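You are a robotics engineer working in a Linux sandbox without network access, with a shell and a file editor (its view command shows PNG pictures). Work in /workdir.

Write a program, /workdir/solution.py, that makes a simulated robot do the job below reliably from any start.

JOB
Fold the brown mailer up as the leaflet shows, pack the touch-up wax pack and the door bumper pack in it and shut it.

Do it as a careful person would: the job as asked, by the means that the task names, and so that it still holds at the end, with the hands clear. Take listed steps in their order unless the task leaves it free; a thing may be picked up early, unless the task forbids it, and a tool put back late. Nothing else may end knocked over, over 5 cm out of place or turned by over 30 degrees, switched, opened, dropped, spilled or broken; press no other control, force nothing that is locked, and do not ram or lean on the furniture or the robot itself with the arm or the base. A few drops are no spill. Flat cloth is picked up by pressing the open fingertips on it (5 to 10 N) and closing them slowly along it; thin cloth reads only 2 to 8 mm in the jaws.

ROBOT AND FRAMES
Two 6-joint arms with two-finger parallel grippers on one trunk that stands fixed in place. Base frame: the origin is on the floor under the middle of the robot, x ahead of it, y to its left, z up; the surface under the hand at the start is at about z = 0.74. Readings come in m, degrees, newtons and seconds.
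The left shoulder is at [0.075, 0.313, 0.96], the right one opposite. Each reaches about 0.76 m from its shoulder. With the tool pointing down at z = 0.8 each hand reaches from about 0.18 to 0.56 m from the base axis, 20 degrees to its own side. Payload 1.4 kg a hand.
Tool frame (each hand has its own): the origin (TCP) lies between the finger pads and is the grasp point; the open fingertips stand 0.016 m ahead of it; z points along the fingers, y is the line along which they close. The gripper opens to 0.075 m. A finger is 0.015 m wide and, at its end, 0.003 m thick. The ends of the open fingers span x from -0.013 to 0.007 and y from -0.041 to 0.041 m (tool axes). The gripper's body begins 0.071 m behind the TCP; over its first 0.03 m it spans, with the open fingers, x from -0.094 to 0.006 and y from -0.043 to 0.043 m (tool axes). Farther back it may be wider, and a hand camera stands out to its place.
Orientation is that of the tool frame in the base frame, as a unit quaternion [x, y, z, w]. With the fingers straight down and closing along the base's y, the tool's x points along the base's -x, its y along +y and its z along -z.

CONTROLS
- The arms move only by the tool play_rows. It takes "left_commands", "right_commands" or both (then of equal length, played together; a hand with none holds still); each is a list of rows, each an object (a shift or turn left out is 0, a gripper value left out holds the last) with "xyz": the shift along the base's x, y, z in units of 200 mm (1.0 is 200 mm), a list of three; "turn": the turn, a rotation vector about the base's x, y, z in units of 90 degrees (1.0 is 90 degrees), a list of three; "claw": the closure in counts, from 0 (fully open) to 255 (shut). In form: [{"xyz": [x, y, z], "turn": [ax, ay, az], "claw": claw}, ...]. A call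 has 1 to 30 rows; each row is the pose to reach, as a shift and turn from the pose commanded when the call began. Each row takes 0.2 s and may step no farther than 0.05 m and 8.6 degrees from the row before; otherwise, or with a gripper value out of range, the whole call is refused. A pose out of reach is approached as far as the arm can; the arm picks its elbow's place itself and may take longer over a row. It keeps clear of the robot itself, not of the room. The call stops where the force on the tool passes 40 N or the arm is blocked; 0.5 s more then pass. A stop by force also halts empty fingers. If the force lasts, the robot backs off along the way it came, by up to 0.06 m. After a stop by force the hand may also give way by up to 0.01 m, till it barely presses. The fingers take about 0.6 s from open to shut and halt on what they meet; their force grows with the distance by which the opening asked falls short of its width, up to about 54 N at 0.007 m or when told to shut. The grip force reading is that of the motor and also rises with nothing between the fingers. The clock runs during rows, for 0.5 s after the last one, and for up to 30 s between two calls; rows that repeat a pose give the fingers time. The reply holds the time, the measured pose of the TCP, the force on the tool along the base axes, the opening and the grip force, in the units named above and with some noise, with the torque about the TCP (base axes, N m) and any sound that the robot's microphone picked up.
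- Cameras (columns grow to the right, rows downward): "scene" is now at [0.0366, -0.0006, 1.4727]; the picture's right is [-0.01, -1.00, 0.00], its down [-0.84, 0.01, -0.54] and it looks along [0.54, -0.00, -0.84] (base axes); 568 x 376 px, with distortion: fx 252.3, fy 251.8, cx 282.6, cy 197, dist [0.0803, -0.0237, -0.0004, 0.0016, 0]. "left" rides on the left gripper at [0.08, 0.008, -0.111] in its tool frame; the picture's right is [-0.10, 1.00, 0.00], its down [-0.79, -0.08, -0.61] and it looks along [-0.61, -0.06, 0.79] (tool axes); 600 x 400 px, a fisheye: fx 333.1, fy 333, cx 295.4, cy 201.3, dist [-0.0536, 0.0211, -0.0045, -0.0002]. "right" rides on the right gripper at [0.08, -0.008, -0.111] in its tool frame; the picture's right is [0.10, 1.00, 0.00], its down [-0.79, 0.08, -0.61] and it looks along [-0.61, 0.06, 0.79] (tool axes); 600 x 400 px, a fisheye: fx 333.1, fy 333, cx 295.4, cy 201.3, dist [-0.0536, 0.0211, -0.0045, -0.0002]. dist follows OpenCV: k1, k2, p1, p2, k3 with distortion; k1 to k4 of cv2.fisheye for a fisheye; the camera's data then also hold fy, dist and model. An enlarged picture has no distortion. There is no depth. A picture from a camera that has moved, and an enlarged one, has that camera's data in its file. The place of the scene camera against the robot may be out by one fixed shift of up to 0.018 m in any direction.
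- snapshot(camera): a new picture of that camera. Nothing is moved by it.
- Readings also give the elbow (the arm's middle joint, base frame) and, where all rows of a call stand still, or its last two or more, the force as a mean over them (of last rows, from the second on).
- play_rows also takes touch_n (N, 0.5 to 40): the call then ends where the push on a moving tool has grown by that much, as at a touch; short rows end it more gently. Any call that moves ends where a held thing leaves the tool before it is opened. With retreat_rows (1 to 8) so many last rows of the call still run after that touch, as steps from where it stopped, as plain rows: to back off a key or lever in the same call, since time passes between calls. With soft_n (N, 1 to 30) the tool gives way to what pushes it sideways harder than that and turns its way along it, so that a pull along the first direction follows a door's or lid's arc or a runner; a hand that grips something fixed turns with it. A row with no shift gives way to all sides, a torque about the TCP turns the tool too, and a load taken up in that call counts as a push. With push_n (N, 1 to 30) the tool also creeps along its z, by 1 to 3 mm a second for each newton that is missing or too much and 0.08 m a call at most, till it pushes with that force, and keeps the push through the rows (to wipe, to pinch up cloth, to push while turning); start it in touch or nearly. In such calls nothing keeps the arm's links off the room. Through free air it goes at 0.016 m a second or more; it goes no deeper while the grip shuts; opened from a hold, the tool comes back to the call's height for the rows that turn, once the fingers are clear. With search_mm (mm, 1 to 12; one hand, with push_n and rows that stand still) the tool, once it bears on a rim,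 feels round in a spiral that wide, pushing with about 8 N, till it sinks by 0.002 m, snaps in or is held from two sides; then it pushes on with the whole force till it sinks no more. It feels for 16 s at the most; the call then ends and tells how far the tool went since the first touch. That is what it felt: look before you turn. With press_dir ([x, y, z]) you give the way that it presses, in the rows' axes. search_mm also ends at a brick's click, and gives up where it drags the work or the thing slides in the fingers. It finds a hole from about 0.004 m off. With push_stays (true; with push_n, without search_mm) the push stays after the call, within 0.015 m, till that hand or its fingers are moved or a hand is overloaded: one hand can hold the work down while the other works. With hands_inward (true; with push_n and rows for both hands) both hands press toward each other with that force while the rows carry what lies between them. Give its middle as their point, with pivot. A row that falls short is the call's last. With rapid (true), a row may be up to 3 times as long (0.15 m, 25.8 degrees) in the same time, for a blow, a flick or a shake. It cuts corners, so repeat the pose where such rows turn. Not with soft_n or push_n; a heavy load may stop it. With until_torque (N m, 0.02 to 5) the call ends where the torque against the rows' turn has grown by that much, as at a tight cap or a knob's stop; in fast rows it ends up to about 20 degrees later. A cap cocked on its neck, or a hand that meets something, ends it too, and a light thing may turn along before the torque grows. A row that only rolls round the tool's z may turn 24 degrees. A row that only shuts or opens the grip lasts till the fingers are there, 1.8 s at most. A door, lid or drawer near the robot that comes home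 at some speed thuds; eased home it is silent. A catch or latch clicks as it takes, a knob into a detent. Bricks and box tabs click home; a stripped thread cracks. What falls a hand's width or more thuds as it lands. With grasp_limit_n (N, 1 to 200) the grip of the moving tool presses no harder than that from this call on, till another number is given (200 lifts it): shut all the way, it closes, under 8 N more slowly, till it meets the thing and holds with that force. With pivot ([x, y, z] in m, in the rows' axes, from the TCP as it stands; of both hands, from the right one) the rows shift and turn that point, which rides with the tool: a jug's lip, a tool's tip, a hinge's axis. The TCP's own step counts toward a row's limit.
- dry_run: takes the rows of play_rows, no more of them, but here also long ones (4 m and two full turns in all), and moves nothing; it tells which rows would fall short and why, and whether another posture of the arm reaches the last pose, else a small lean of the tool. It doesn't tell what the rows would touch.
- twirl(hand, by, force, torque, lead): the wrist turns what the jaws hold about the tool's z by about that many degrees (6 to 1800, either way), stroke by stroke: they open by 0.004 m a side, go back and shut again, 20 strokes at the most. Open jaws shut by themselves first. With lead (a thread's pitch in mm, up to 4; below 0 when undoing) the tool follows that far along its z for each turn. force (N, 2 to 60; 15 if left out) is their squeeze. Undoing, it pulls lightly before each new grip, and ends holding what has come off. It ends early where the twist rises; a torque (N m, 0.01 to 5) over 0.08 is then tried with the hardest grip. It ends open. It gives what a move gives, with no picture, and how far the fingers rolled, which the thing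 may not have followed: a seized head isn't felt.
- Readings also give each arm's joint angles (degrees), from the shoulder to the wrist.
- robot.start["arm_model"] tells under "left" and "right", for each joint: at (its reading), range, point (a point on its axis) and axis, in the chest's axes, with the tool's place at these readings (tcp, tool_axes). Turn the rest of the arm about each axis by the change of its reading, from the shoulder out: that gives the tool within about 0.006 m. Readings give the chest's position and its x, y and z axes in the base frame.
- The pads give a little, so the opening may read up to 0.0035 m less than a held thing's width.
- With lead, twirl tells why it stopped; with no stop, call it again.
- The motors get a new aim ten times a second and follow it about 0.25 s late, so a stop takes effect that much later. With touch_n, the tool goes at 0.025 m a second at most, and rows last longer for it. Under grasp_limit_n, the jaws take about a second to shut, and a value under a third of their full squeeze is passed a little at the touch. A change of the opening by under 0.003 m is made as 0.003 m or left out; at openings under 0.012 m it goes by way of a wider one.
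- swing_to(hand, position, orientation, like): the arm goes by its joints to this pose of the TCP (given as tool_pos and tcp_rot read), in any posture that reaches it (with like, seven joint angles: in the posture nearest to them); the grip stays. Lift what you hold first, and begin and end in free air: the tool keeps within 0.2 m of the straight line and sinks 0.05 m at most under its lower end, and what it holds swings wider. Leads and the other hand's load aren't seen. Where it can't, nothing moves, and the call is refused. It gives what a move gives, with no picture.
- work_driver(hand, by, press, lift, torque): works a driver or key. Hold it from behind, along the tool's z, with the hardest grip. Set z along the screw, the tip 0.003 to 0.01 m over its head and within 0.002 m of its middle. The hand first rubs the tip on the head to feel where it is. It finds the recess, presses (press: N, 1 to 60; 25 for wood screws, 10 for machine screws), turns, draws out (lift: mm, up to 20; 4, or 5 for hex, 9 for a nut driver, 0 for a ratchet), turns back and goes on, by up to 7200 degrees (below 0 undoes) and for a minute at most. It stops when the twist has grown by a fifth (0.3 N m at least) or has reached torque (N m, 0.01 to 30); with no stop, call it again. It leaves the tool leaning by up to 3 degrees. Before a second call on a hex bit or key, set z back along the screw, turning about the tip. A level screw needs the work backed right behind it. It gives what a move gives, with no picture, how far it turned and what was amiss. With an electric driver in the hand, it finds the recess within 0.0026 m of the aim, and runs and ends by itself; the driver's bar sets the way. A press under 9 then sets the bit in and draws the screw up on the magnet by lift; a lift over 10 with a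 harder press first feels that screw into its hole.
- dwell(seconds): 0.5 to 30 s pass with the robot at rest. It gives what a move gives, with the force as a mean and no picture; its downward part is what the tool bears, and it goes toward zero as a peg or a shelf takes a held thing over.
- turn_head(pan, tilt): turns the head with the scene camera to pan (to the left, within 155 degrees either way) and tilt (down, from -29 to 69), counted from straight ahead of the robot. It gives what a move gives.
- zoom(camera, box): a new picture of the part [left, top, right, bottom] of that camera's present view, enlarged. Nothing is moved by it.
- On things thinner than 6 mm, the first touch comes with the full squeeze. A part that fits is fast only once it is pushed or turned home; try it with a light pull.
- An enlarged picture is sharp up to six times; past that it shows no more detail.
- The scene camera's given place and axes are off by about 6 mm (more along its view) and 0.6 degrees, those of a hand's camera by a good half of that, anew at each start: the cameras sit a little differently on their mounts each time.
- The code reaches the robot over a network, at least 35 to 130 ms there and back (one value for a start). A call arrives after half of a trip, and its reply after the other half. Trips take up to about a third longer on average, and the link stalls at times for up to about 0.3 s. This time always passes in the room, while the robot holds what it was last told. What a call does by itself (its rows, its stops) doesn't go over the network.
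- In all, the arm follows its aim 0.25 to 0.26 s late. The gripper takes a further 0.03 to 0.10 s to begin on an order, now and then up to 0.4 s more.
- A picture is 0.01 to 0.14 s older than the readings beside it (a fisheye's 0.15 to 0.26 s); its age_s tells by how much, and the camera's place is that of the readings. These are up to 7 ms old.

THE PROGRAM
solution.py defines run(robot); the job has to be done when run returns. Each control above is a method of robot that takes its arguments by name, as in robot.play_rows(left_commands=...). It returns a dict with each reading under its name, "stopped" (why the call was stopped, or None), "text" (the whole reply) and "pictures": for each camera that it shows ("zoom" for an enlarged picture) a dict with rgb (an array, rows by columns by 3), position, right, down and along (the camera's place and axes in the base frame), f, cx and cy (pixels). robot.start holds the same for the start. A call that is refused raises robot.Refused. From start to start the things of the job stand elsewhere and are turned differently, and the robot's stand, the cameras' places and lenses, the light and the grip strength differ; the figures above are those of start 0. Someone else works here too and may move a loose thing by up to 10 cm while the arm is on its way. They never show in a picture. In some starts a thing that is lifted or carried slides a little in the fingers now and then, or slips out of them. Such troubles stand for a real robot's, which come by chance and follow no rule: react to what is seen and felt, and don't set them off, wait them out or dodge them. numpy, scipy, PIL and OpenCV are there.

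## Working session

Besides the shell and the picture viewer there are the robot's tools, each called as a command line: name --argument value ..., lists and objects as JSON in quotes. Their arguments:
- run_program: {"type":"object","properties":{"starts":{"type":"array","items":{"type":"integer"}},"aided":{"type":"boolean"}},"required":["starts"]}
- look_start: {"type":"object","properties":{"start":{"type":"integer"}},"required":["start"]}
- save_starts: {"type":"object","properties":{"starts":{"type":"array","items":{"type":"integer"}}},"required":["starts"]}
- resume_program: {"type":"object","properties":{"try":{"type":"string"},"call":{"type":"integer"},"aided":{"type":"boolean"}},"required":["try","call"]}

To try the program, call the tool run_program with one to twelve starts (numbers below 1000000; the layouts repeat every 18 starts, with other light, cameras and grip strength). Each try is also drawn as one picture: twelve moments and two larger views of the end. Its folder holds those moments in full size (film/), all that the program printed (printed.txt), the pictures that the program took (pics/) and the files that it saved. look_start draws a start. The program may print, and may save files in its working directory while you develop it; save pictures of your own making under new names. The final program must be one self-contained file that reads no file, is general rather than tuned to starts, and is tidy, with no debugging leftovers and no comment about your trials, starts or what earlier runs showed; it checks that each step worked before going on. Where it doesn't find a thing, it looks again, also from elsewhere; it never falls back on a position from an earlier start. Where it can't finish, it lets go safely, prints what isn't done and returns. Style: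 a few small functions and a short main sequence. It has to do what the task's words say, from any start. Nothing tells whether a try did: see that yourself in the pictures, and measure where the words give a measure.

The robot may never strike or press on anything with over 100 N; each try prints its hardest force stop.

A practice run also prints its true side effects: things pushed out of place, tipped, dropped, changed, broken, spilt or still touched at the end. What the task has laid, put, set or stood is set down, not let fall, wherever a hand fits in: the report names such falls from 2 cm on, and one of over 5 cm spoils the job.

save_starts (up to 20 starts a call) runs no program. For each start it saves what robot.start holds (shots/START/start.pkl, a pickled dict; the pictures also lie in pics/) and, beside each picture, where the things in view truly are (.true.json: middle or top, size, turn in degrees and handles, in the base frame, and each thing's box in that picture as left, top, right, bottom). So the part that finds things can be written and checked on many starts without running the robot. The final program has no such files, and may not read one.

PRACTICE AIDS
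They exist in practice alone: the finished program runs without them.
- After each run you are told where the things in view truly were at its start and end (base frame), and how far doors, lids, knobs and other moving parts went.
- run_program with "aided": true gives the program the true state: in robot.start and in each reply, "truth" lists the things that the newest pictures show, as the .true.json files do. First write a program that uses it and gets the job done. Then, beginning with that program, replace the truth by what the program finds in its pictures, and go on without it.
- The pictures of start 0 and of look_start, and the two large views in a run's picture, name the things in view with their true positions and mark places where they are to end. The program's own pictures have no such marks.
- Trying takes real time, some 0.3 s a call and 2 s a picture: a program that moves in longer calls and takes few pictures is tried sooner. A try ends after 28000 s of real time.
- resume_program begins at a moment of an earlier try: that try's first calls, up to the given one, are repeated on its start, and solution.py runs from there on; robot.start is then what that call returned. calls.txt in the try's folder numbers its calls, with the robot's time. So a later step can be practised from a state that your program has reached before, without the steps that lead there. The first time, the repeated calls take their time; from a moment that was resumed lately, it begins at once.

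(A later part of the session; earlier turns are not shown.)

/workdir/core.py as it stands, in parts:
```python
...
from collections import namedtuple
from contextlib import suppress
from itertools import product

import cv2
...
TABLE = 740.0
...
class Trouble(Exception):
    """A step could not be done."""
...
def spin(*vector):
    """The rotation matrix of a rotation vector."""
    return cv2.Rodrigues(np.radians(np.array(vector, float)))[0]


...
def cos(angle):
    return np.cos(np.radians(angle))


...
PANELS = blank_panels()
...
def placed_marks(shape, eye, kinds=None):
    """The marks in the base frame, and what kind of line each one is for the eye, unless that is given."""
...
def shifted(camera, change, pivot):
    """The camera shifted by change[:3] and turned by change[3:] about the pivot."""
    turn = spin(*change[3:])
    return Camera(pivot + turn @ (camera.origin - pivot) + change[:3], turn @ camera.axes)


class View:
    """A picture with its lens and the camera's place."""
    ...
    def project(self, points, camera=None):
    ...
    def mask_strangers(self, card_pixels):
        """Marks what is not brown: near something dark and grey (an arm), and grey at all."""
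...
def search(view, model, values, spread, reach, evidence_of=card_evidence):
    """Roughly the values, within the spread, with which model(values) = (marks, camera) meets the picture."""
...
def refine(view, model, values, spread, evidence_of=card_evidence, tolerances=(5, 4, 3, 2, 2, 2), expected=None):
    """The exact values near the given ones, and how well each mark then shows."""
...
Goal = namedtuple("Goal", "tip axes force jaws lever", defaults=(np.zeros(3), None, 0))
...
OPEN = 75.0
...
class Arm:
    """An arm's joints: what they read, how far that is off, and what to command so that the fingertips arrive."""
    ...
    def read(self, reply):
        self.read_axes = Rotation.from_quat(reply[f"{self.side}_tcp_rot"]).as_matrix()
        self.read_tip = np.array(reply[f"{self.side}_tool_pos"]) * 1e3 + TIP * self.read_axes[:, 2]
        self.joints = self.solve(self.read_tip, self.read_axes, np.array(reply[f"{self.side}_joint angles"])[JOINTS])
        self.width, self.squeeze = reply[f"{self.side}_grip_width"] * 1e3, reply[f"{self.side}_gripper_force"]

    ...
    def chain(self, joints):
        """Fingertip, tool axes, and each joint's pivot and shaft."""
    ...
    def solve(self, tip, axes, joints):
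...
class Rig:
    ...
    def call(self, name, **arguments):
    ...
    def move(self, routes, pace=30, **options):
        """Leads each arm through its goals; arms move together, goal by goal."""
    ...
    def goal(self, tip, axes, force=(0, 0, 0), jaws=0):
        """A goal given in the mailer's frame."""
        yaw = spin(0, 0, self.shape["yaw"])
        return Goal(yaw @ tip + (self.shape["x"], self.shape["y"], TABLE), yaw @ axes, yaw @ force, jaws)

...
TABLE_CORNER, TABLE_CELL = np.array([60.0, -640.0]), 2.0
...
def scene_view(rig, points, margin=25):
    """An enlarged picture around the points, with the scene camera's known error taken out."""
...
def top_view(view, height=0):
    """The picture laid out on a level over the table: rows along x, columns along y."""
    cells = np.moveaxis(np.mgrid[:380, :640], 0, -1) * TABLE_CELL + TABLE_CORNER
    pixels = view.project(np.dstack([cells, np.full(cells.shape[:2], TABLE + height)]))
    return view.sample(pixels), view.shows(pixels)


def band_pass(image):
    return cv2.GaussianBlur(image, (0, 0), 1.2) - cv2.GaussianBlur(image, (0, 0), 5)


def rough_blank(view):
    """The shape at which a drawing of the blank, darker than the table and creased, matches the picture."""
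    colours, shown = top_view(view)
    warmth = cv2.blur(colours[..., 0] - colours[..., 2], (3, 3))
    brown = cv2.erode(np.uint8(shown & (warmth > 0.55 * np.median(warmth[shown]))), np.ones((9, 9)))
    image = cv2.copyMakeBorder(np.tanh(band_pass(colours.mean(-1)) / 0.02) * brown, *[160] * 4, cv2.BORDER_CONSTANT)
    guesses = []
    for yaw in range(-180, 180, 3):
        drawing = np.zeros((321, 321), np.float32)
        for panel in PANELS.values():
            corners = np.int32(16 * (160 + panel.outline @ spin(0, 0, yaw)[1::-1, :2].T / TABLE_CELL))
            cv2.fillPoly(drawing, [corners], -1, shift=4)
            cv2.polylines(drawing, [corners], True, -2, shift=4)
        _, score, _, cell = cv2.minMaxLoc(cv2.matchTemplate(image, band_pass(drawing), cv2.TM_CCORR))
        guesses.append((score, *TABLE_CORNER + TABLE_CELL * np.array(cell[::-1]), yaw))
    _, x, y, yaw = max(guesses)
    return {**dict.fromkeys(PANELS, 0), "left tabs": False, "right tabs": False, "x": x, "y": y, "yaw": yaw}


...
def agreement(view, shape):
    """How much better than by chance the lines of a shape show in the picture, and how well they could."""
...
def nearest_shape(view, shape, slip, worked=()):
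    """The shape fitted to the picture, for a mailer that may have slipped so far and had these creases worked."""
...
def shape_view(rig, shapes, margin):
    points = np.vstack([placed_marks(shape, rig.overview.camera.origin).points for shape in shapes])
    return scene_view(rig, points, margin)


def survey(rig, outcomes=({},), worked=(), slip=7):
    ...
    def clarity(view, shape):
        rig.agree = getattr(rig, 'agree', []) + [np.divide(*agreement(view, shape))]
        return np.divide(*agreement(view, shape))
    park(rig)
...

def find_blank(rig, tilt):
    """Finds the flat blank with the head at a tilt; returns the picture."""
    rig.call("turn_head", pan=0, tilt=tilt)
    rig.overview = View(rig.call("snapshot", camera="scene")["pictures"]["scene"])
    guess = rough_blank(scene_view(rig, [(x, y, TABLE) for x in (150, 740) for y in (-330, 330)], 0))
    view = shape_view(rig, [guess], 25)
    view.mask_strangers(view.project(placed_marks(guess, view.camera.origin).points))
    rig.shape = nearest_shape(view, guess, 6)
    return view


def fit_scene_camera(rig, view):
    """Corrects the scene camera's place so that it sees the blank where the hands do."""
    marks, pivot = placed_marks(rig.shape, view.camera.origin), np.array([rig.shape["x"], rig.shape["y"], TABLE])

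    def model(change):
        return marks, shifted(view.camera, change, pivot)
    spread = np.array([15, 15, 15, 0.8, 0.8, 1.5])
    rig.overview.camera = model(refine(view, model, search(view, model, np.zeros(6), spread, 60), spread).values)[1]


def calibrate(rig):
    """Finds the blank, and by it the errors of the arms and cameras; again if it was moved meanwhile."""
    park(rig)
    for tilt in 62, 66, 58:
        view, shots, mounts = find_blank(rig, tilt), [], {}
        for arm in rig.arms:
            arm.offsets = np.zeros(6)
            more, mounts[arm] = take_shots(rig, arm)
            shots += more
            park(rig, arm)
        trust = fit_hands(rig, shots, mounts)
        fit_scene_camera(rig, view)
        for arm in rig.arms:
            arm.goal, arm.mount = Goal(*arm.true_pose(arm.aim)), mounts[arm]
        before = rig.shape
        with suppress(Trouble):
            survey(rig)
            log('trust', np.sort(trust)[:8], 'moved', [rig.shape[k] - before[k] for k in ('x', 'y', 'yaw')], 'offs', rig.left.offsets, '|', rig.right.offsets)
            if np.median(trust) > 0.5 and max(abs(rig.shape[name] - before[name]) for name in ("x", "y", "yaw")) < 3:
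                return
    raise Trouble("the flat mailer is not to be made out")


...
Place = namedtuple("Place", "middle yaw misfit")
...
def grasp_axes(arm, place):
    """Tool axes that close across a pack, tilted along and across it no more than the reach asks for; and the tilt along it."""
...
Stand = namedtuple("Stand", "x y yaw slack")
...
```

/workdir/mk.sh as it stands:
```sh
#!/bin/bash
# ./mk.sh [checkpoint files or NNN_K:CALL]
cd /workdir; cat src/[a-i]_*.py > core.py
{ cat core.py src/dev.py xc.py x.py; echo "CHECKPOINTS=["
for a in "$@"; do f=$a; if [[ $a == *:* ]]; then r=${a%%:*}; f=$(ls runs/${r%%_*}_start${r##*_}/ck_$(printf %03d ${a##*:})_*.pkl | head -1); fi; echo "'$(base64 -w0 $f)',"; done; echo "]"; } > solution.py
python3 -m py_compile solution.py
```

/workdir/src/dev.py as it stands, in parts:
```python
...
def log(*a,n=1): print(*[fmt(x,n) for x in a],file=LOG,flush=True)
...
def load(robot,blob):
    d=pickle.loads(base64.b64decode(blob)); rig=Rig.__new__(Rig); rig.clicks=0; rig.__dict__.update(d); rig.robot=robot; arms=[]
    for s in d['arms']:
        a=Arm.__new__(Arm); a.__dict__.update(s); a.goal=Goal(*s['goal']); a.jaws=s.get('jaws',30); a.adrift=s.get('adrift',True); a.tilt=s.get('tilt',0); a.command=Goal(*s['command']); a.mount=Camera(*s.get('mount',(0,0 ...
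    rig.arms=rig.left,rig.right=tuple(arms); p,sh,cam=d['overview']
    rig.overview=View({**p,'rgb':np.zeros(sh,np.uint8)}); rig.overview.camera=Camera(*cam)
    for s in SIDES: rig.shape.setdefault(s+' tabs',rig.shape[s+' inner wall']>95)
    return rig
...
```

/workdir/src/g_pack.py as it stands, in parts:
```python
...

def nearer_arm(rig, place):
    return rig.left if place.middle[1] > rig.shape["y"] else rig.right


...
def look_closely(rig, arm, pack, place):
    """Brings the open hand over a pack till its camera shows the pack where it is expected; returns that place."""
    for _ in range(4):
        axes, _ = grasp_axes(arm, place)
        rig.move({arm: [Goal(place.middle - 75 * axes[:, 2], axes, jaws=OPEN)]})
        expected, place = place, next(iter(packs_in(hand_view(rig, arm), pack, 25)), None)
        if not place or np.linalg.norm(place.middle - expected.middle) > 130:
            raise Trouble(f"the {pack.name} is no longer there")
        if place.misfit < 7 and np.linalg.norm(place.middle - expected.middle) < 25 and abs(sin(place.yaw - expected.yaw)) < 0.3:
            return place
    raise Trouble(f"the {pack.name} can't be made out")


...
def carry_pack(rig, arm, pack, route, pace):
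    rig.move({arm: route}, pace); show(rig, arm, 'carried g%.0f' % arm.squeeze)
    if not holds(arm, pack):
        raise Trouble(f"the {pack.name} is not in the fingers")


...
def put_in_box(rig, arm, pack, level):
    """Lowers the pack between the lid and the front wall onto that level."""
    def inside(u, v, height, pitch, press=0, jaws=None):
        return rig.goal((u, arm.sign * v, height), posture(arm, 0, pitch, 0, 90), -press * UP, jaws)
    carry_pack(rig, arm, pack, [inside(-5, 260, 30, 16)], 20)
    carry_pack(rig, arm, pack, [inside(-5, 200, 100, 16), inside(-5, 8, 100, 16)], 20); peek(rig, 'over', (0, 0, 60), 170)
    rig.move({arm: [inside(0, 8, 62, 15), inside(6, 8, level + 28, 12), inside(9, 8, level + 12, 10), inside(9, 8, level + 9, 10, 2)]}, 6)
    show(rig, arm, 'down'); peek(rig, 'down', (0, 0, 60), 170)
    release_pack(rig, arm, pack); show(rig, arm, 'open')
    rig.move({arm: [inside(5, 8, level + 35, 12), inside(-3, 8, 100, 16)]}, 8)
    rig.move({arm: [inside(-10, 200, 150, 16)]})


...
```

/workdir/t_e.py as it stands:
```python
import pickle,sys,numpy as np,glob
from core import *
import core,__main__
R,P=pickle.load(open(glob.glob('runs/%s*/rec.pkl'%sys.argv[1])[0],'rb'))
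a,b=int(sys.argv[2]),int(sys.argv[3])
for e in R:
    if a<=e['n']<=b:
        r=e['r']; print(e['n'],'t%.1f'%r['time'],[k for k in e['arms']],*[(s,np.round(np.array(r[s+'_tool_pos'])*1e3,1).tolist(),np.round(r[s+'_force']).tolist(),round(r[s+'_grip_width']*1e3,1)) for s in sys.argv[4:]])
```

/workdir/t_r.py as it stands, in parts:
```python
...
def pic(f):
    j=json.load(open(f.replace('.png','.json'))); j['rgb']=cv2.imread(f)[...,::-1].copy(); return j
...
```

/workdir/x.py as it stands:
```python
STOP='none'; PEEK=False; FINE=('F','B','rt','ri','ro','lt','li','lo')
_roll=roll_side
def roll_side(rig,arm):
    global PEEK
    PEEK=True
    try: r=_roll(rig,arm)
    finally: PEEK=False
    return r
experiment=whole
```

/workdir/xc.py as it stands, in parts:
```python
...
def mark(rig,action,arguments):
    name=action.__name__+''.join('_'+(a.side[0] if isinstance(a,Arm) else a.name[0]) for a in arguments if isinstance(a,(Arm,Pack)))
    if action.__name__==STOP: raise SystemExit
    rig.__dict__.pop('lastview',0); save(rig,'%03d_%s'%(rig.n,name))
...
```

```bash
cd /workdir; cat src/h_shut.py src/i_main.py; cat t_r.py | head -40; cat sm.sh
```

```text
# ---------------------------------------------------------------- shutting the box

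def carry_box(rig, target):
    """Pinches the front wall and slides the box to the target x, y and yaw."""
    def grip(jaws=0):
        return rig.goal(on_flap(rig, "front wall", 90, 42, -22), posture(rig.right, 38, 0, 0, 90), jaws=jaws)
    start, route = rig.shape, []
    enter(rig, rig.right, grip(32))
    rig.move({rig.right: [grip()] * 6}, grasp_limit_n=30)
    for part in np.linspace(0, 1, 5):
        rig.shape = {**start, **{name: start[name] + part * (target[name] - start[name]) for name in target}}
        route.append(grip())
    rig.move({rig.right: route}, 8)
    let_go(rig, rig.right)


def tuck_grip(rig, arm, angle, force=(0, 0, 0), jaws=0):
    """A goal with the fingers on either side of the tuck flap, bent to an angle."""
    axes = spin(0, -angle - rig.shape["lid"], 0) @ posture(arm, 50, 0, 0, 90)
    return rig.goal(on_flap(rig, "tuck flap", angle, 30, arm.sign * 24), axes, force, jaws)


def hold_tuck(rig, arm, press):
    angle = rig.shape["tuck flap"]
    enter(rig, arm, tuck_grip(rig, arm, angle, jaws=45), 70)
    rig.move({arm: [tuck_grip(rig, arm, angle)] * 6}, grasp_limit_n=30)
    rig.move({arm: [tuck_grip(rig, arm, angle, -press * UP)]}, 8); show(rig, arm, 'tuck held')


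def fold_wing(rig, arm):
    hold_tuck(rig, rig.other(arm), 7)
    swing_flap(rig, arm, f"{arm.side} lid wing", 185, lambda _: posture(arm, 55, 0, 10, 110), 4)
    let_go(rig, rig.other(arm))


def back_box(rig):
    """Puts the left fingertips behind the back wall; returns a function that braces them against the other hand's goals."""
    backing = rig.goal((63, 2, 46), posture(rig.left, 58, 0, -26, 10))
    rig.move({rig.left: [backing._replace(tip=backing.tip + (-20, 150, 90))]})
    rig.move({rig.left: [backing._replace(tip=backing.tip + (9, 0, 0)), backing]}, 12)
    return lambda goals: {rig.right: goals, rig.left: [backing._replace(force=-0.5 * goal.force * (1, 1, 0)) for goal in goals]}


def fold_tuck(rig):
    """Twists the tuck flap forward on the upright lid, while the other hand backs the box."""
    def twisted(angle, force):
        return tuck_grip(rig, rig.right, angle, (force * sin(angle), 0, -force))
    braced = back_box(rig)
    hold_tuck(rig, rig.right, 2)
    rig.shape["lid"] = 0
    rig.move(braced([twisted(angle, 2.5) for angle in np.linspace(rig.shape["tuck flap"], 80, 7)]), 8); show(rig, rig.right, 'twisted'); show(rig, rig.left)
    rig.call("dwell", seconds=8); peek(rig, 'twisted', (30, 0, 120), 200)
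    rig.move(braced([twisted(62, 1.2), twisted(48, 0)]), 8)
    let_go(rig, rig.right)
    draw_back(rig, rig.left)


def corner_goal(rig, point, toward, pitch, jaws, lid, along, across):
    """A goal that puts one open finger of the right hand at a point and pushes along the lid and across it."""
    axes = spin(0, -pitch, 0) @ posture(rig.right, 42 - pitch / 2, 0, 0, 90)
    force = spin(0, -lid, 0) @ (-across, 0, -along)
    return pad_goal(rig, point + spin(0, -pitch, 0) @ (0, 0, 3.5), axes, (toward, 0, 0), force, jaws)


def astride(rig, lid, tuck, along=0, across=0, gap=0):
    """A goal with one fingertip on the tuck flap and the other on the lid."""
    rig.shape["lid"] = lid
    front, rear = on_flap(rig, "tuck flap", tuck, 37, 0, 2.5 + gap), on_flap(rig, "lid", lid, 74, 0, 2.5)
    pitch = max(6, np.degrees(np.arctan2(*(rear - front)[[2, 0]])) - 5)
    return corner_goal(rig, front, 1, pitch, min(64, np.linalg.norm(rear - front)), lid, along, across)


def on_lid(rig, lid, pitch, jaws, along, across):
    return corner_goal(rig, on_flap(rig, "lid", lid, 74, 0, 2.5), -1, pitch, jaws, lid, along, across)


def shut_lid(rig):
    """Takes the corner of lid and tuck flap between the fingers, steers the flap in and presses the lid home."""
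    def steer(goals, lead):
        rig.move(braced([goal._replace(tip=goal.tip + lead) for goal in goals]), 12)
        show(rig, right, 'steer'); peek(rig, '', (0, 0, 90), 190)
        return np.clip(lead + 0.7 * (goals[-1].tip - right.true_pose()[0]), -15, 15)
    left, right = rig.arms
    lid, rest, lead, braced = rig.shape["lid"], rig.shape["tuck flap"], np.zeros(3), back_box(rig)
    pressing = [stage for stage in ((74, 28, 48, 3, 2.4), (77, 14, 54, 0, 3), (84, 10, 56, 0, 3), (92, 10, 56, 0, 7)) if stage[0] > lid - 8]
    if lid < 72:
        enter(rig, right, astride(rig, lid, rest, gap=6), 50)
        stages = (max(lid, 20), rest + 3, 0.5, 0.4), (38, rest + 10, 1.2, 0.5), (46, rest + 22, 2.4, 0.2), (48, 92, 4.6, -0.2)
        lead = steer([astride(rig, *stage) for stage in stages], lead)
        for stage in (50, 105, 5, 0.4), (53, 111, 5, 1), (59, 112, 5, 1.2), (65, 111, 5, 1.4), (71, 109, 4.5, 1.6):
            lead = steer([astride(rig, *stage)], lead)
    else:
        enter(rig, right, on_lid(rig, lid - 6, 14, 54, 0, 0), 50)
    for stage in pressing:
        lead = 0.6 * lead
        steer([on_lid(rig, *stage)], lead)
    rig.call("dwell", seconds=10)
    rig.move({right: [Goal(right.true_pose()[0] + rise * UP, right.goal.axes) for rise in (3, 60)]}, 8)
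    draw_back(rig, left)


# ---------------------------------------------------------------- the job

TRIES = 4
Stand = namedtuple("Stand", "x y yaw slack")
FOR_TIPPING = Stand(408, 0, -10, (10, 25, 4.5))
FOR_FRONT_WALL = Stand(413, 0, -4, (11, 25, 9))
FOR_EARS = Stand(402, 0, -3, (14, 25, 6))
FOR_SIDES = Stand(410, 0, -3, (14, 30, 5))
FOR_FLAPS = Stand(384, 0, 0, (12, 25, 6))
FOR_SHUTTING = Stand(363, 10, 13, (12, 20, 4.5))


def back_off(rig):
    """Lets go of whatever the hands hold or press, setting a pack down first; the higher hand makes way for the other."""
    for arm in sorted(rig.arms, key=lambda arm: -arm.true_pose()[0][2]):
        for _ in range(3):
            with suppress(Trouble):
                for pack in PACKS:
                    if holds(arm, pack):
                        draw_back(rig, arm)
                        lay_aside(rig, arm, pack)
                if arm.true_pose()[0][2] < TABLE + 200 or abs(arm.true_pose()[0][1]) < 300:
                    let_go(rig, arm, opening=OPEN)
                break
        if arm.true_pose()[0][2] > TABLE + 75:
            with suppress(Trouble):
                park(rig, arm)


def attempt(rig, action, *arguments):
    """Runs an action, which may use the shape as it likes, and backs off if it fails."""
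    before = dict(rig.shape)
    try:
        mark(rig, action, arguments)
        return action(rig, *arguments)
    except Trouble as trouble:
        print(f"{action.__name__}: {trouble}"); log('TROUBLE', trouble)
        back_off(rig)
    finally:
        rig.shape = before


def bring_to(rig, stand):
    """Moves the mailer till it is near the x, y and yaw at which the next step is in reach."""
    target = dict(zip(("x", "y", "yaw"), stand))
    for _ in range(2 * TRIES):
        misses = np.array([target[name] - rig.shape[name] for name in target])
        if (abs(misses) < stand.slack).all():
            return
        attempt(rig, carry_box if rig.shape["front wall"] > 60 else slide, target)
        ways = [dict(zip(target, stand[:3] - short * misses)) for short in (0.1, 0.4, 1)]
        survey(rig, ways, slip=12)
    raise Trouble("the mailer won't be moved into reach")


def fold(rig, action, arms, stand, creases, failures=()):
    """Repeats an action till its creases are seen bent far enough. Each crease has its least and its usual angle."""
    for tries in range(TRIES + 1):
        if all(rig.shape[name] >= least for name, (least, _) in creases.items()):
            return
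        if tries < TRIES:
            bring_to(rig, stand)
            certain = attempt(rig, action, *arms)
            if certain:
                survey(rig, [certain])
            else:
                worked = {name: usual for name, (least, usual) in creases.items() if not 0 < least <= rig.shape[name]}
                survey(rig, [worked, *failures, {}], [name for name in worked if name in PANELS])
    raise Trouble(f"the {[*creases][0]} stays unfolded")


def clear_table(rig):
    """Moves the packs that lie where the side flaps will be."""
    for pack in PACKS:
        for _ in range(TRIES):
            place = find_pack(rig, pack)
            if abs(place.middle[1]) - (pack.length * abs(sin(place.yaw)) + pack.width * abs(cos(place.yaw))) / 2 > 265:
                break
            attempt(rig, clear_pack, pack, place)
            survey(rig)


def fold_box(rig):
    lying = placed_marks(rig.shape, rig.overview.camera.origin).points[:, 0]
    if not hasattr(rig, 'near'): rig.near = np.clip(max(min(lying.max() - 270, 350), lying.min() + 65), 295, 362), 0, 0
    near = Stand(*rig.near, (12, 25, 5))
    fold(rig, lift_lid, (), near, {"back wall": (22, 37), "right lid wing": (-9, 30)}, [{"right lid wing": 20}])
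    fold(rig, bend_back_wall, (), near, {"back wall": (62, 79), "right lid wing": (-9, 30)})
    fold(rig, crack_front_wall, (), FOR_TIPPING, {"front wall": (17, 25), "back wall": (0, 75), "right lid wing": (-9, 13)})
    fold(rig, bend_front_wall, (), FOR_FRONT_WALL, {"front wall": (68, 83)})
    for arm in rig.right, rig.left:
        ears = {f"{arm.side} front ear": (LEAST_EAR, 90), f"{arm.side} back ear": (LEAST_EAR, 85)}
        fold(rig, fold_ears, [arm], FOR_EARS, ears)
    for arm in rig.right, rig.left:
        outer, top, inner = side_panels(arm)
        fold(rig, raise_side, [arm], FOR_SIDES, {outer: (32, 46), top: (-9, 8)}, [{top: 20}])
        unlatched = [{outer: a, top: b, inner: c, "front wall": 84, "back wall": 84} for a, b, c in ((90, 70, 109), (54, 48, 64), (51, 45, 5))]
        fold(rig, roll_side, [arm], FOR_SIDES, {f"{arm.side} tabs": (True, False)}, unlatched)


def fill_box(rig):
    for layer, pack in enumerate(PACKS):
        if pack.name in rig.packed: continue
        level = CARD + layer * PACK_HEIGHT
        for _ in range(TRIES + 1):
            bring_to(rig, FOR_FLAPS)
            attempt(rig, stow_pack, pack, level)
            survey(rig)
            if lies_in_box(rig, pack, level):
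                rig.packed.append(pack.name)
                break
        else:
            raise Trouble(f"the {pack.name} is not in the box")


def shut_box(rig):
    if rig.shape['tuck flap'] < 35:
      for arm in rig.arms:
        fold(rig, fold_wing, [arm], FOR_FLAPS, {f"{arm.side} lid wing": (85, 90)})
    fold(rig, fold_tuck, (), FOR_SHUTTING, {"tuck flap": (30, 46), "lid": (-20, 2)}, [{"tuck flap": 10, "lid": 30}])
    ajar = [{"lid": lid, "tuck flap": tuck} for lid, tuck in ((70, 103), (50, 64), (35, 64), (20, 64))]
    fold(rig, shut_lid, (), FOR_SHUTTING, {"lid": (84, 90), "tuck flap": (0, 88)}, ajar)


def run(robot):
    rig = Rig(robot)
    try:
        calibrate(rig)
        clear_table(rig)
        fold_box(rig)
        fill_box(rig)
        shut_box(rig)
        print("The mailer is folded, packed and shut.")
    except Trouble as trouble:
        print(f"The job is not done: {trouble}.")
        back_off(rig)
import json,sys,glob,os
from core import *
import core
for n in 'show','log','peek': setattr(core,n,lambda *a,**k:None)
def pic(f):
    j=json.load(open(f.replace('.png','.json'))); j['rgb']=cv2.imread(f)[...,::-1].copy(); return j
if __name__=='__main__':
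    a=cv2.imread('runs/108_start16/pics/007_zoom.png'); b=cv2.imread('runs/108_start16/pics/008_zoom.png'); print(a.shape,b.shape, open('runs/108_start16/pics/007_zoom.json').read()[:600])
    cv2.imwrite('tmp/a.png',np.hstack([cv2.resize(i,(640,424),interpolation=cv2.INTER_AREA) for i in (a,b)]))
#!/bin/bash
# ./sm.sh NNN: one line per start: repeated actions, troubles, outcome
for r in $(ls -d runs/$1_*); do echo "## ${r#runs/}: $(grep -E "^==|TROUBLE|GAVE|DONE|Error|passed its|blocked" $r/log.txt | sed -E 's/== //; s/\(the readings.*//; s/; the commanded.*//; s/a move was cut short.*//; s/play_rows stopped in row//; s/the force on the tool passed its limit at//; s/_(front_wall|back_wall|box|side|pack|lid)//' | tr '\n' ' ' | cut -c1-${W:-800})"; done
```

```bash
cd /workdir; ls runs | grep -E "^(10[5-9])_" | tr '\n' ' '; ls runs/108_start16/pics | head -20; head -5 runs/108_start16/calls.txt; sed -n 5,12p runs/108_start16/calls.txt | cut -c1-200; grep -m2 -E "cal TRUE|trust" runs/108_start16/log.txt; ls shots | tr '\n' ' '
```

```text
105_start13 106_start0 107_start10 107_start11 107_start14 107_start3 107_start4 107_start5 107_start6 107_start8 107_start9 108_start0 108_start1 108_start10 108_start11 108_start13 108_start15 108_start16 108_start17 108_start2 108_start7 108_start8 000_left.json
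000_left.png
000_right.json
000_right.png
000_scene.json
000_scene.png
006_scene.json
006_scene.png
007_zoom.json
007_zoom.png
008_zoom.json
008_zoom.png
010_left.json
010_left.png
013_left.json
013_left.png
015_left.json
015_left.png
017_left.json
017_left.png
1 2.6 s play_rows
2 3.4 s swing_to
3 4.1 s swing_to
4 5.3 s turn_head
5 5.3 s snapshot
5 5.3 s snapshot
6 5.4 s zoom
7 6.5 s zoom
8 9.6 s play_rows
9 9.6 s snapshot
10 11.6 s play_rows
11 11.6 s snapshot
12 13.0 s play_rows
trust 0.2 0.5 0.6 0.6 0.6 0.6 0.7 0.8 moved 0.1 0.0 -0.0 offs 1.2 -2.5 1.4 -0.0 1.1 1.5 | -1.0 -1.9 1.4 1.5 -0.9 -1.4
51 cal TRUE 430 34 -36  
0 1 10 11 12 13 14 15 16 17 2 3 4 5 6 7 8 9 
```

```bash
cd /workdir; awk '$1>=385 && $1<=445 || /^==|TROUBLE|pack_in/' runs/108_start8/log.txt | sed -n '/stow_pack/,$p' | cut -c1-230 | head -60
```

```text
== 371_stow_pack_t
  pack_in touch-up wax pack 380.2 372.1 749.0 0 5.4
  pack_in touch-up wax pack 378.9 370.4 749.0 0 3.3
  pack_in touch-up wax pack 377.5 367.7 749.0 0 3.8
388 SV 389 -2 0 d(-1 -1 +0.3) F=90. B=89. lfe=93/90 rfe=86/90 lbe=102/90 rbe=87. lo=90. lt=80/92 li=100/87 ro=90. rt=80/92 ri=100/87 rw=11. ag 0.24
  pack_in touch-up wax pack 395.5 4.8 751.8 90 5.6
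== 389_stow_pack_d
  pack_in door bumper pack 
  pack_in door bumper pack 562.4 -396.4 749.0 76 3.3
  pack_in door bumper pack 562.5 -396.8 749.0 76 2.5
  pack_in door bumper pack 562.4 -395.6 749.0 78 2.6
395 play_rows None ['right hand out of reach, approached as far as the arm can: row 8 (row 8: joint 6 at its end (1 is at the shoulder); short by 0.001 m and 4.0 degrees)']
TROUBLE a move was cut short (out of reach)
397 play_rows None ['right hand out of reach, approached as far as the arm can: row 12 (row 12: joint 4, 6 at its end (1 is at the shoulder); short by 0.007 m and 0.0 degrees)']
398 play_rows None ['right hand out of reach, approached as far as the arm can: row 5 (row 5: joint 4, 6 at its end (1 is at the shoulder); short by 0.01 m and 0.0 degrees)']
399 play_rows None ['right hand out of reach, approached as far as the arm can: row 5 (row 5: joint 4, 6 at its end (1 is at the shoulder); short by 0.007 m and 0.0 degrees)']
403 SV 389 -2 0 d(-1 -1 +0.2) F=89. B=90. lfe=93/90 rfe=86/90 lbe=102/90 rbe=87. lo=90. lt=80/92 li=100/87 ro=90. rt=80/92 ri=100/87 rw=11. ag 0.24
  pack_in door bumper pack 
== 404_stow_pack_d
  pack_in door bumper pack 
  pack_in door bumper pack 562.4 -396.5 749.0 76 3.3
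  pack_in door bumper pack 562.5 -396.8 749.0 76 2.5
  pack_in door bumper pack 562.4 -395.2 749.0 78 2.8
410 play_rows None ['right hand out of reach, approached as far as the arm can: row 8 (row 8: joint 6 at its end (1 is at the shoulder); short by 0.001 m and 4.0 degrees)']
TROUBLE a move was cut short (out of reach)
416 SV 389 -2 0 d(-1 -1 +0.2) F=89. B=90. lfe=93/90 rfe=86/90 lbe=102/90 rbe=87. lo=90. lt=80/92 li=100/87 ro=90. rt=80/92 ri=100/87 L=-1. rw=10. ag 0.24
  pack_in door bumper pack 
== 417_stow_pack_d
  pack_in door bumper pack 
  pack_in door bumper pack 562.5 -396.5 749.0 76 3.4
  pack_in door bumper pack 562.5 -396.8 749.0 76 2.5
  pack_in door bumper pack 562.9 -394.9 749.0 76 2.8
423 beside r tip 171.8 -393.5 10.8 err 0.4 0.9 1.8 rot -0.1 -0.2 -0.1 F 2 -2 1 w 74.7
424 table r tip 168.3 -393.1 -1.2 err -3.1 1.3 2.8 rot -0.0 0.7 -0.1 F -11 4 6 w 74.7
426 closed g12 r tip 171.8 -393.3 6.6 err 0.5 1.1 1.8 rot -0.1 0.0 -0.1 F 3 -1 0 w 50.8
427 carried g12 r tip 167.6 -391.4 13.6 err -3.7 3.0 -7.2 rot 0.1 1.0 0.1 F -7 1 -0 w 50.8
428 play_rows None ['right hand out of reach, approached as far as the arm can: row 6 (row 6: joint 6 at its end (1 is at the shoulder); short by 0.006 m and 5.0 degrees)']
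TROUBLE a move was cut short (out of reach)
431 carried g12 r tip -8.0 -367.7 103.5 err 3.4 0.7 7.6 rot 1.0 1.1 -0.1 F 7 -2 -1 w 50.8
439 SV 389 -2 0 d(-1 -1 +0.2) F=89. B=90. lfe=93/90 rfe=86/90 lbe=102/90 rbe=87. lo=90. lt=80/92 li=100/87 ro=90. rt=80/92 ri=100/87 L=-1. rw=10. ag 0.24
  pack_in door bumper pack 
== 440_stow_pack_d
  pack_in door bumper pack 
  pack_in door bumper pack 385.0 -368.6 749.0 0 2.9
  pack_in door bumper pack 384.3 -368.7 749.0 0 2.0
  pack_in door bumper pack 384.3 -368.2 749.0 0 2.1
  pack_in door bumper pack 394.5 -11.2 769.8 90 2.7
== 459_fold_wing_l
== 479_fold_wing_r
== 499_carry_box
== 506_fold_tuck
== 519_shut_lid
```

```bash
cd /workdir; cat t_g.py; cat fake.py | head -50; python3 - <<'E'
import pickle,numpy as np
s=pickle.load(open('shots/8/start.pkl','rb'))
print(np.array(s['arm_model']['right']['range']).round(0).tolist())
E
python3 t_e.py 108_start8 394 399 right | cut -c1-200; python3 t_e.py 108_start8 421 429 right | cut -c1-200
```

```text
from fake import *
import core,time,types
r=Fake(x=384,y=0,yaw=0); r.overview=types.SimpleNamespace(camera=Camera(np.array([36,0,1472.]),0))
for c,yaw in ((571,252,749),114),((620,252,749),114),((620,252,749),30),((554,341,749),12),((640,341,749),12),((640,341,749),50),((446,-473,749),0),((446,-573,749),30),((546,-473,749),70),((620,-200,749),0),((620,-200,749),150),((620,-420,749),150):
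    a=r.left if c[1]>0 else r.right; t=time.time()
    try:
        ax,tilt=grasp_axes(a,Place(np.array(c,float),yaw,0)); out='tilt %d cant %.0f'%(tilt,np.degrees(np.arcsin(ax[2,1])))
        park(r); r.seen={}; a.tilt=tilt; core.holds=lambda *a:True
        r.move({a:[Goal(np.array(c)-75*ax[:,2],ax),Goal(np.array(c)+30*UP,ax),Goal(np.array(c,float),ax),Goal(np.array(c)+16*UP,ax)]})
        (lay_aside(r,a,PACKS[0]) if abs(tilt)>10 else put_in_box(r,a,PACKS[0],3)); park(r)
        out+=' '+'; '.join('%s %s %s %.0f'%(*k,v) for k,v in r.seen.items())
    except Trouble: out='XX'
    print(c,yaw,out,'%.1fs'%(time.time()-t))
"""runs the steps on a kinematic stand-in and reports joint, stand and lead margins"""
import core, pickle, traceback, sys
from core import *
for n in 'show','log','peek','hpeek': setattr(core,n,lambda *a,**k:None)
ck=pickle.load(open('runs/034_start11/ck_cal.pkl','rb'))
class Fake(Rig):
    def __init__(s,**shape):
        s.arms=[]
        for st in ck['arms']:
            A=Arm.__new__(Arm); A.__dict__.update(st); A.goal=Goal(*st['goal']); A.command=Goal(*st['command']); A.offsets=np.zeros(6); A.adrift=False; A.jaws=30; s.arms.append(A)
        s.arms=s.left,s.right=tuple(s.arms); s.shape={**dict.fromkeys(PANELS,0),**shape}; s.clicks=0; s.seen={}
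    def call(s,name,**k): return dict(stopped=None,text='')
    def move(s,routes,pace=30,**o):
        paths=in_step({a:[a.goal,*r] for a,r in routes.items()},pace,min(5.5,pace/2))
        where='/'.join('%s:%d'%(f.name,f.lineno) for f in traceback.extract_stack()[:-1] if 'core' in f.filename)
        for a,p in paths.items():
            for g in p:
                c=a.lead(g); q=a.aim+a.torques(a.aim,g.force)[1]/STIFFNESS; a.joints=a.aim; a.width=g.jaws or 0; a.squeeze=0
                m=np.minimum(q-a.limits[:,0],a.limits[:,1]-q); m[2]=a.aim[2]-35; cam=c.tip+c.axes@(95,0,-131)
                bad={'j%d'%(m.argmin()+1):m.min()-6,'miss':1-np.linalg.norm(a.true_pose()[0]-g.tip),'lead':125-np.linalg.norm(c.tip-g.tip)}
                if 770<cam[2]<880: bad['stand']=cam[0]-175
                for k,v in bad.items():
                    if v<0: key=(where,a.side[0],k); s.seen[key]=min(s.seen.get(key,0),v)
        return dict(stopped=None,text='')
def test(f,*args,xs=(375,),yaws=(0,),**shape):
    for x in xs:
      for yaw in yaws:
        r=Fake(**{**dict(x=x,y=0,yaw=yaw),**{k.replace('_',' '):v for k,v in shape.items()}}); park(r)
        f(r,*[getattr(r,a) if a in('left','right') else a for a in args]); park(r)
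        print(f.__name__,args,x,yaw,'; '.join('%s %s %s %.0f'%(*k,v) for k,v in r.seen.items()) or 'ok')
[[-148.0, 173.0], [-88.0, 118.0], [0.0, 0.0], [2.0, 175.0], [-88.0, 88.0], [2.0, 178.0], [-118.0, 118.0]]
395 t859.1 ['right'] ('right', [565.1, -398.7, 827.4], [0.0, -0.0, -2.0], 74.7)
396 t859.9 ['left'] ('right', [565.2, -398.7, 827.5], [-1.0, -0.0, -2.0], 74.7)
397 t862.9 ['right'] ('right', [565.1, -400.4, 916.6], [-7.0, 2.0, -2.0], 74.7)
398 t864.6 ['right'] ('right', [563.8, -400.7, 912.8], [3.0, -1.0, 0.0], 74.7)
399 t866.3 ['right'] ('right', [560.0, -399.9, 911.6], [-7.0, 3.0, -2.0], 74.7)
421 t897.4 ['right'] ('right', [567.9, -397.9, 840.0], [-13.0, 2.0, -1.0], 74.7)
423 t900.2 ['right'] ('right', [568.4, -396.4, 765.3], [2.0, -2.0, 1.0], 74.7)
424 t901.6 ['right'] ('right', [565.1, -396.1, 753.2], [-11.0, 4.0, 6.0], 74.7)
425 t903.0 ['right'] ('right', [569.6, -396.1, 760.4], [7.0, -2.0, -1.0], 74.7)
426 t906.4 ['right'] ('right', [568.5, -396.2, 761.1], [3.0, -1.0, 0.0], 50.8)
427 t907.4 ['right'] ('right', [564.4, -394.4, 768.1], [-7.0, 1.0, -0.0], 50.8)
428 t909.2 ['right'] ('right', [536.2, -376.0, 769.2], [-4.0, 1.0, -1.0], 50.8)
429 t910.0 ['left'] ('right', [536.4, -376.4, 769.5], [2.0, -0.0, -2.0], 50.8)
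```

```bash
cd /workdir; cat > t_i.py <<'E'
from fake import *
import glob
np.set_printoptions(precision=0,suppress=True,linewidth=200)
d=pickle.load(open(glob.glob('runs/108_start8/ck_389*')[0],'rb'))
st=d['arms'][1]; a=Arm.__new__(Arm); a.__dict__.update(st); a.goal=Goal(*st['goal'])
print(a.limits, a.offsets)
for c,yaw in ((562.4,-396.4,749),76),((562.4,-395.4,749),78):
    ax,tilt=grasp_axes(a,Place(np.array(c,float),yaw,0)); print(tilt,ax.round(2).tolist())
    for back in 0,75,150:
        print(back,a.solve(np.array(c)-back*ax[:,2],ax,a.home))
R=pickle.load(open('runs/108_start8/rec.pkl','rb'))[0]
for r in R:
    if 393<r['n']<400 or 420<r['n']<429: print(r['n'],np.array(r['r']['right_joint angles']))
E
python3 t_i.py
```

```text
[[-148.  173.]
 [ -88.  118.]
 [   2.  175.]
 [ -88.   88.]
 [   2.  178.]
 [-118.  118.]] [-0. -3.  2. -1. -2. -1.]
0.0 [[0.24, 0.97, 0.0], [0.97, -0.24, 0.0], [0.0, 0.0, -1.0]]
0 [-16.  68.  48.  64.  90.  88.]
75 [-16.  65.  37.  78.  90.  88.]
150 [-16.  66.  28. 456.  90.  88.]
-0.0 [[-0.21, -0.97, 0.1], [-0.98, 0.21, -0.02], [-0.0, -0.1, -0.99]]
0 [ -6.  61.  63.  50.  91. -84.]
75 [ -5.  53.  60.  61.  91. -84.]
150 [ -5.  49.  49.  75.  91. -83.]
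395 [-15.  58.   0.  54.  69.  90. 117.]
396 [-15.  58.   0.  54.  69.  90. 117.]
397 [-16.  57.   0.  34.  88.  90. 117.]
398 [-16.  58.   0.  34.  88.  90. 117.]
399 [-16.  58.   0.  34.  88.  90. 117.]
421 [-15.  66.   0.  34.  79.  92.  90.]
423 [-15.  69.   0.  46.  64.  92.  90.]
424 [-15.  70.   0.  47.  64.  92.  90.]
425 [-15.  70.   0.  46.  64.  92.  90.]
426 [-15.  70.   0.  46.  64.  92.  90.]
427 [-15.  69.   0.  45.  67.  92.  90.]
428 [-14.  54.   0.  76.  50.  88. 117.]
```

```bash
cd /workdir; python3 - <<'E'
import re
p='src/g_pack.py'; s=open(p).read()
s=s.replace('''def nearer_arm(rig, place):''','''def wind_to(arm, goal):
    """A route to a goal on which a wide turn of the wrist goes the way round that its stops allow."""
    halfway = (arm.aim + arm.solve(goal.tip, goal.axes, arm.home)) / 2
    return [Goal((arm.goal.tip + goal.tip) / 2, arm.chain(halfway)[1], jaws=goal.jaws), goal]


def nearer_arm(rig, place):''')
s=s.replace('rig.move({arm: [Goal(place.middle - 75 * axes[:, 2], axes, jaws=OPEN)]})','rig.move({arm: wind_to(arm, Goal(place.middle - 75 * axes[:, 2], axes, jaws=OPEN))})')
s=s.replace('carry_pack(rig, arm, pack, [inside(-5, 260, 30, 16)], 20)','carry_pack(rig, arm, pack, wind_to(arm, inside(-5, 260, 30, 16)), 20)')
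open(p,'w').write(s)
E
./mk.sh; cat > t_j.py <<'E'
from t_r import *
import time,re
def scores(view):
    colours, shown = top_view(view)
    warmth = cv2.blur(colours[..., 0] - colours[..., 2], (3, 3))
    brown = cv2.erode(np.uint8(shown & (warmth > 0.55 * np.median(warmth[shown]))), np.ones((9, 9)))
    image = cv2.copyMakeBorder(np.tanh(band_pass(colours.mean(-1)) / 0.02) * brown, *[160] * 4, cv2.BORDER_CONSTANT)
    guesses = []
    for yaw in range(-180, 180, 3):
        drawing = np.zeros((321, 321), np.float32)
        for panel in PANELS.values():
            corners = np.int32(16 * (160 + panel.outline @ spin(0, 0, yaw)[1::-1, :2].T / TABLE_CELL))
            cv2.fillPoly(drawing, [corners], -1, shift=4)
            cv2.polylines(drawing, [corners], True, -2, shift=4)
        _, score, _, cell = cv2.minMaxLoc(cv2.matchTemplate(image, band_pass(drawing), cv2.TM_CCORR))
        guesses.append((score, *TABLE_CORNER + TABLE_CELL * np.array(cell[::-1]), yaw))
    return np.array(guesses)
np.set_printoptions(precision=0,suppress=True,linewidth=200)
for r in sorted(glob.glob('runs/10[78]_start*')):
    f=sorted(glob.glob(r+'/pics/*_zoom.png'))[0]; v=View(pic(f)); g=scores(v)
    pk=g[g[:,0]==maximum_filter1d(g[:,0],9,mode='wrap')]; pk=pk[np.argsort(-pk[:,0])][:3]
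    m=re.search(r'cal TRUE (.*)',open(r+'/log.txt').read()); out=[]
    for s,x,y,yaw in pk:
        sh={**dict.fromkeys(PANELS, 0), "left tabs": False, "right tabs": False, "x": x, "y": y, "yaw": yaw}
        t=time.time(); sh=nearest_shape(v,sh,6); a=agreement(v,sh)
        out.append('%.0f(%.0f %.0f %.0f) a%.1f/%.2f'%(s,x,y,yaw,a[0],a[0]/a[1]))
    print(r[5:],m and m[1],'|',' '.join(out),'%.1fs'%(time.time()-t))
E
python3 t_j.py
```

```text
107_start10 417 57 27   | 1272(416 44 27) a21.8/0.16 733(418 46 -153) a10.1/0.07 417(682 -44 117) a-13.7/-0.17 0.1s
107_start11 404 -57 36   | 1797(400 -46 36) a21.9/0.15 1019(402 -44 -144) a10.8/0.07 385(472 190 -69) a-32.7/-0.24 0.2s
107_start14 293 115 -16   | 1346(294 106 -15) a22.1/0.14 982(296 108 165) a17.8/0.13 405(434 -140 75) a-29.4/-0.21 0.2s
107_start3 319 -107 3   | 742(340 -110 0) a7.9/0.05 632(340 -114 -180) a5.6/0.04 464(416 -130 -90) a-27.5/-0.19 0.1s
107_start4 346 18 5   | 853(344 30 6) a27.2/0.18 686(348 34 -174) a19.6/0.14 413(494 64 165) a-30.8/-0.23 0.1s
107_start5 371 110 20   | 1346(366 102 21) a28.3/0.20 844(368 104 -159) a17.4/0.13 459(470 104 117) a-26.9/-0.19 0.1s
107_start6 307 -71 -24   | 1652(310 -82 -24) a9.4/0.06 1132(312 -82 156) a8.8/0.07 419(354 -134 69) a-27.9/-0.19 0.2s
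107_start8 453 -100 -30   | 772(436 -102 -30) a30.2/0.23 668(442 -104 153) a17.7/0.12 440(180 82 -180) a-12.5/-0.17 0.1s
107_start9 270 34 -22   | 1137(260 42 -21) a19.3/0.13 975(262 46 159) a14.1/0.12 438(282 22 99) a-28.4/-0.21 0.1s
108_start0 442 86 -43   | 1339(438 98 -42) a16.0/0.12 792(440 98 138) a7.8/0.05 461(454 60 81) a-35.1/-0.25 0.2s
108_start1 370 27 -50   | 556(358 32 -51) a16.7/0.11 419(366 24 132) a7.5/0.05 411(508 -16 -180) a-32.9/-0.24 0.1s
108_start10 417 57 27   | 1272(416 44 27) a21.8/0.16 733(418 46 -153) a10.1/0.07 417(682 -44 117) a-13.7/-0.17 0.1s
108_start11 404 -57 36   | 1796(400 -46 36) a21.9/0.15 1003(402 -44 -144) a10.5/0.07 390(472 190 -69) a-32.0/-0.23 0.1s
108_start13 360 -82 10   | 1785(358 -62 9) a11.9/0.08 1243(358 -62 -171) a9.4/0.07 492(502 106 -90) a-22.5/-0.17 0.2s
108_start15 444 -122 -3   | 1672(448 -132 -3) a24.5/0.19 1281(450 -130 177) a17.8/0.13 443(474 -102 87) a-21.0/-0.15 0.4s
108_start16 430 34 -36   | 669(452 22 147) a10.9/0.08 615(442 32 -39) a24.6/0.18 469(484 76 -69) a-29.4/-0.22 0.1s
108_start17 351 -31 -32   | 933(340 -20 -33) a29.7/0.20 714(342 -20 147) a20.2/0.14 463(362 -52 90) a-35.7/-0.24 0.2s
108_start2 396 117 4   | 1293(400 126 3) a23.5/0.17 848(402 126 -177) a13.6/0.10 459(574 -12 102) a-22.1/-0.19 0.3s
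108_start7 441 50 -8   | 1327(428 54 -9) a29.3/0.22 977(430 52 174) a17.9/0.13 441(522 4 90) a-23.7/-0.19 0.1s
108_start8 453 -100 -30   | 775(436 -102 -30) a30.3/0.23 668(442 -104 153) a17.6/0.12 439(180 82 -180) a-12.6/-0.17 0.1s
```

```bash
cd /workdir; python3 - <<'E'
s=open('t_j.py').read()
s=s.replace("t=time.time(); sh=nearest_shape(v,sh,6); a=agreement(v,sh)","t=time.time(); sh=nearest_shape(v,sh,6); rig=types.SimpleNamespace(shape=sh,overview=View(pic(f))); fit_scene_camera(rig,v); a=agreement(rig.overview,sh)").replace('import time,re','import time,re,types').replace('[:3]\n','[:2]\n')
open('t_j.py','w').write(s)
E
python3 t_j.py
```

```text
107_start10 417 57 27   | 1272(416 44 27) a24.1/0.18 733(418 46 -153) a10.1/0.07 0.3s
107_start11 404 -57 36   | 1797(400 -46 36) a26.2/0.19 1019(402 -44 -144) a13.3/0.09 0.5s
107_start14 293 115 -16   | 1346(294 106 -15) a24.8/0.16 982(296 108 165) a18.1/0.14 0.8s
107_start3 319 -107 3   | 742(340 -110 0) a22.8/0.15 632(340 -114 -180) a16.9/0.12 0.6s
107_start4 346 18 5   | 853(344 30 6) a30.3/0.20 686(348 34 -174) a22.9/0.17 0.3s
107_start5 371 110 20   | 1346(366 102 21) a29.4/0.20 844(368 104 -159) a18.8/0.14 0.2s
107_start6 307 -71 -24   | 1652(310 -82 -24) a23.5/0.16 1132(312 -82 156) a17.3/0.13 0.2s
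107_start8 453 -100 -30   | 772(436 -102 -30) a32.2/0.24 668(442 -104 153) a18.8/0.13 0.2s
107_start9 270 34 -22   | 1137(260 42 -21) a19.2/0.13 975(262 46 159) a14.6/0.12 0.2s
108_start0 442 86 -43   | 1339(438 98 -42) a21.2/0.16 792(440 98 138) a9.2/0.06 0.2s
108_start1 370 27 -50   | 556(358 32 -51) a21.9/0.14 419(366 24 132) a11.7/0.08 0.3s
108_start10 417 57 27   | 1272(416 44 27) a24.1/0.18 733(418 46 -153) a10.1/0.07 0.5s
108_start11 404 -57 36   | 1796(400 -46 36) a26.3/0.19 1003(402 -44 -144) a13.5/0.09 0.3s
108_start13 360 -82 10   | 1785(358 -62 9) a22.7/0.16 1243(358 -62 -171) a17.0/0.13 0.2s
108_start15 444 -122 -3   | 1672(448 -132 -3) a29.0/0.23 1281(450 -130 177) a19.8/0.14 0.3s
108_start16 430 34 -36   | 669(452 22 147) a17.2/0.12 615(442 32 -39) a29.8/0.22 0.3s
108_start17 351 -31 -32   | 933(340 -20 -33) a29.8/0.20 714(342 -20 147) a19.9/0.14 0.2s
108_start2 396 117 4   | 1293(400 126 3) a24.5/0.18 848(402 126 -177) a13.8/0.10 0.3s
108_start7 441 50 -8   | 1327(428 54 -9) a30.4/0.23 977(430 52 174) a17.9/0.13 0.4s
108_start8 453 -100 -30   | 775(436 -102 -30) a32.2/0.24 668(442 -104 153) a18.6/0.13 0.5s
```

```bash
cd /workdir; mkdir -p old/v109pre; cp -r src x.py xc.py old/v109pre/; python3 - <<'E'
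import re,glob
def sub(p,a,b):
    s=open(p).read(); assert s.count(a)==1,(p,a,s.count(a)); open(p,'w').write(s.replace(a,b))
p='src/d_calib.py'
sub(p,'''    _, x, y, yaw = max(guesses)
    return {**dict.fromkeys(PANELS, 0), "left tabs": False, "right tabs": False, "x": x, "y": y, "yaw": yaw}
''','''    best = max(guesses)
    reverse = max(guess for guess in guesses if cos(guess[3] - best[3]) < -0.9)
    flat = {**dict.fromkeys(PANELS, 0), "left tabs": False, "right tabs": False}
    return [(score, {**flat, "x": x, "y": y, "yaw": yaw}) for score, x, y, yaw in (best, reverse)]
''')
sub(p,'''def rough_blank(view):
    """The shape at which a drawing of the blank, darker than the table and creased, matches the picture."""''','''def rough_blanks(view):
    """How well and where a drawing of the blank, darker than the table and creased, matches the picture, either way round."""''')
s=open(p).read()
a=s.index('def find_blank'); b=s.index('def calibrate')
s=s[:a]+'''def fitted_camera(view, shape):
    """The place from which the scene camera would see a shape as the picture shows it."""
    def model(change):
        return marks, shifted(view.camera, change, np.array([shape["x"], shape["y"], TABLE]))
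    marks, spread = placed_marks(shape, view.camera.origin), np.array([15, 15, 15, 0.8, 0.8, 1.5])
    return model(refine(view, model, search(view, model, np.zeros(6), spread, 60), spread).values)[1]


def find_blank(rig, tilt):
    """Finds the flat blank with the head at a tilt; returns the picture."""
    def merit(score, guess):
        shape, refitted = nearest_shape(wide, guess, 6), copy(wide)
        refitted.camera = fitted_camera(wide, shape)
        return score / 100 + agreement(refitted, shape)[0]
    rig.call("turn_head", pan=0, tilt=tilt)
    rig.overview = View(rig.call("snapshot", camera="scene")["pictures"]["scene"])
    wide = scene_view(rig, [(x, y, TABLE) for x in (150, 740) for y in (-330, 330)], 0)
    _, guess = max(rough_blanks(wide), key=lambda match: merit(*match))
    view = shape_view(rig, [guess], 25)
    view.mask_strangers(view.project(placed_marks(guess, view.camera.origin).points))
    rig.shape = nearest_shape(view, guess, 6)
    return view


'''+s[b:]
s=s.replace('        fit_scene_camera(rig, view)\n','        rig.overview.camera = fitted_camera(view, rig.shape)\n')
s=s.replace("        rig.agree = getattr(rig, 'agree', []) + [np.divide(*agreement(view, shape))]\n",'')
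open(p,'w').write(s)
sub('src/a_model.py','from contextlib import suppress\n','from contextlib import suppress\nfrom copy import copy\n')
p='src/i_main.py'
sub(p,'        mark(rig, action, arguments)\n','')
sub(p,"""    if not hasattr(rig, 'near'): rig.near = np.clip(max(min(lying.max() - 270, 350), lying.min() + 65), 295, 362), 0, 0
    near = Stand(*rig.near, (12, 25, 5))""","""    near = Stand(np.clip(max(min(lying.max() - 270, 350), lying.min() + 65), 295, 362), 0, 0, (12, 25, 5))""")
sub(p,"        if pack.name in rig.packed: continue\n","")
sub(p,"                rig.packed.append(pack.name)\n","")
sub(p,"""    if rig.shape['tuck flap'] < 35:
      for arm in rig.arms:""","""    for arm in rig.arms:""")
sub(p,'''raise Trouble(f"the {[*creases][0]} stays unfolded")''','''raise Trouble(f"folding the {[*creases][0]} did not work")''')
for p in glob.glob('src/[a-i]_*.py'):
    out=[]
    for l in open(p).read().split('\n'):
        if re.match(r'\s*(show|peek|log)\(',l): continue
        out.append(re.sub(r'; (show|peek|log)\(.*$','',l))
    open(p,'w').write('\n'.join(out))
E
cat src/[a-i]_*.py > core.py; python3 -m pyflakes core.py 2>&1 | head; grep -nE "show\(|peek\(|[^.]log\(|hasattr|;" core.py | grep -v '"""' | head -20; diff <(cat old/v109pre/src/[e-h]_*.py | sed -E 's/; (show|peek|log)\(.*$//') <(cat src/[e-h]_*.py) | grep '^[<>]' | cut -c1-140; wc core.py
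```

```text
python3.13: No module named pyflakes
515:    The gripper's bulky side faces away from the robot; a roll of 90 turns it toward the other arm.
<     log('pry', name, 'table', edge[2], missed())
<     log('  miss', missed())
<         log('  ', arc[-1], rig.place_of(arm) - start)
<     show(rig, arm, 'bite')
<             show(rig, arm, 'f%.1f' % force)
<     log('  pack_in', pack.name, [tuple(fit) for fit in fits])
<     show(rig, arm, 'table')
<     show(rig, arm, 'down')
<         log('  in box', u, v, place.yaw - rig.shape['yaw'])
<         show(rig, right, 'steer')
 1527  9974 77098 core.py
```

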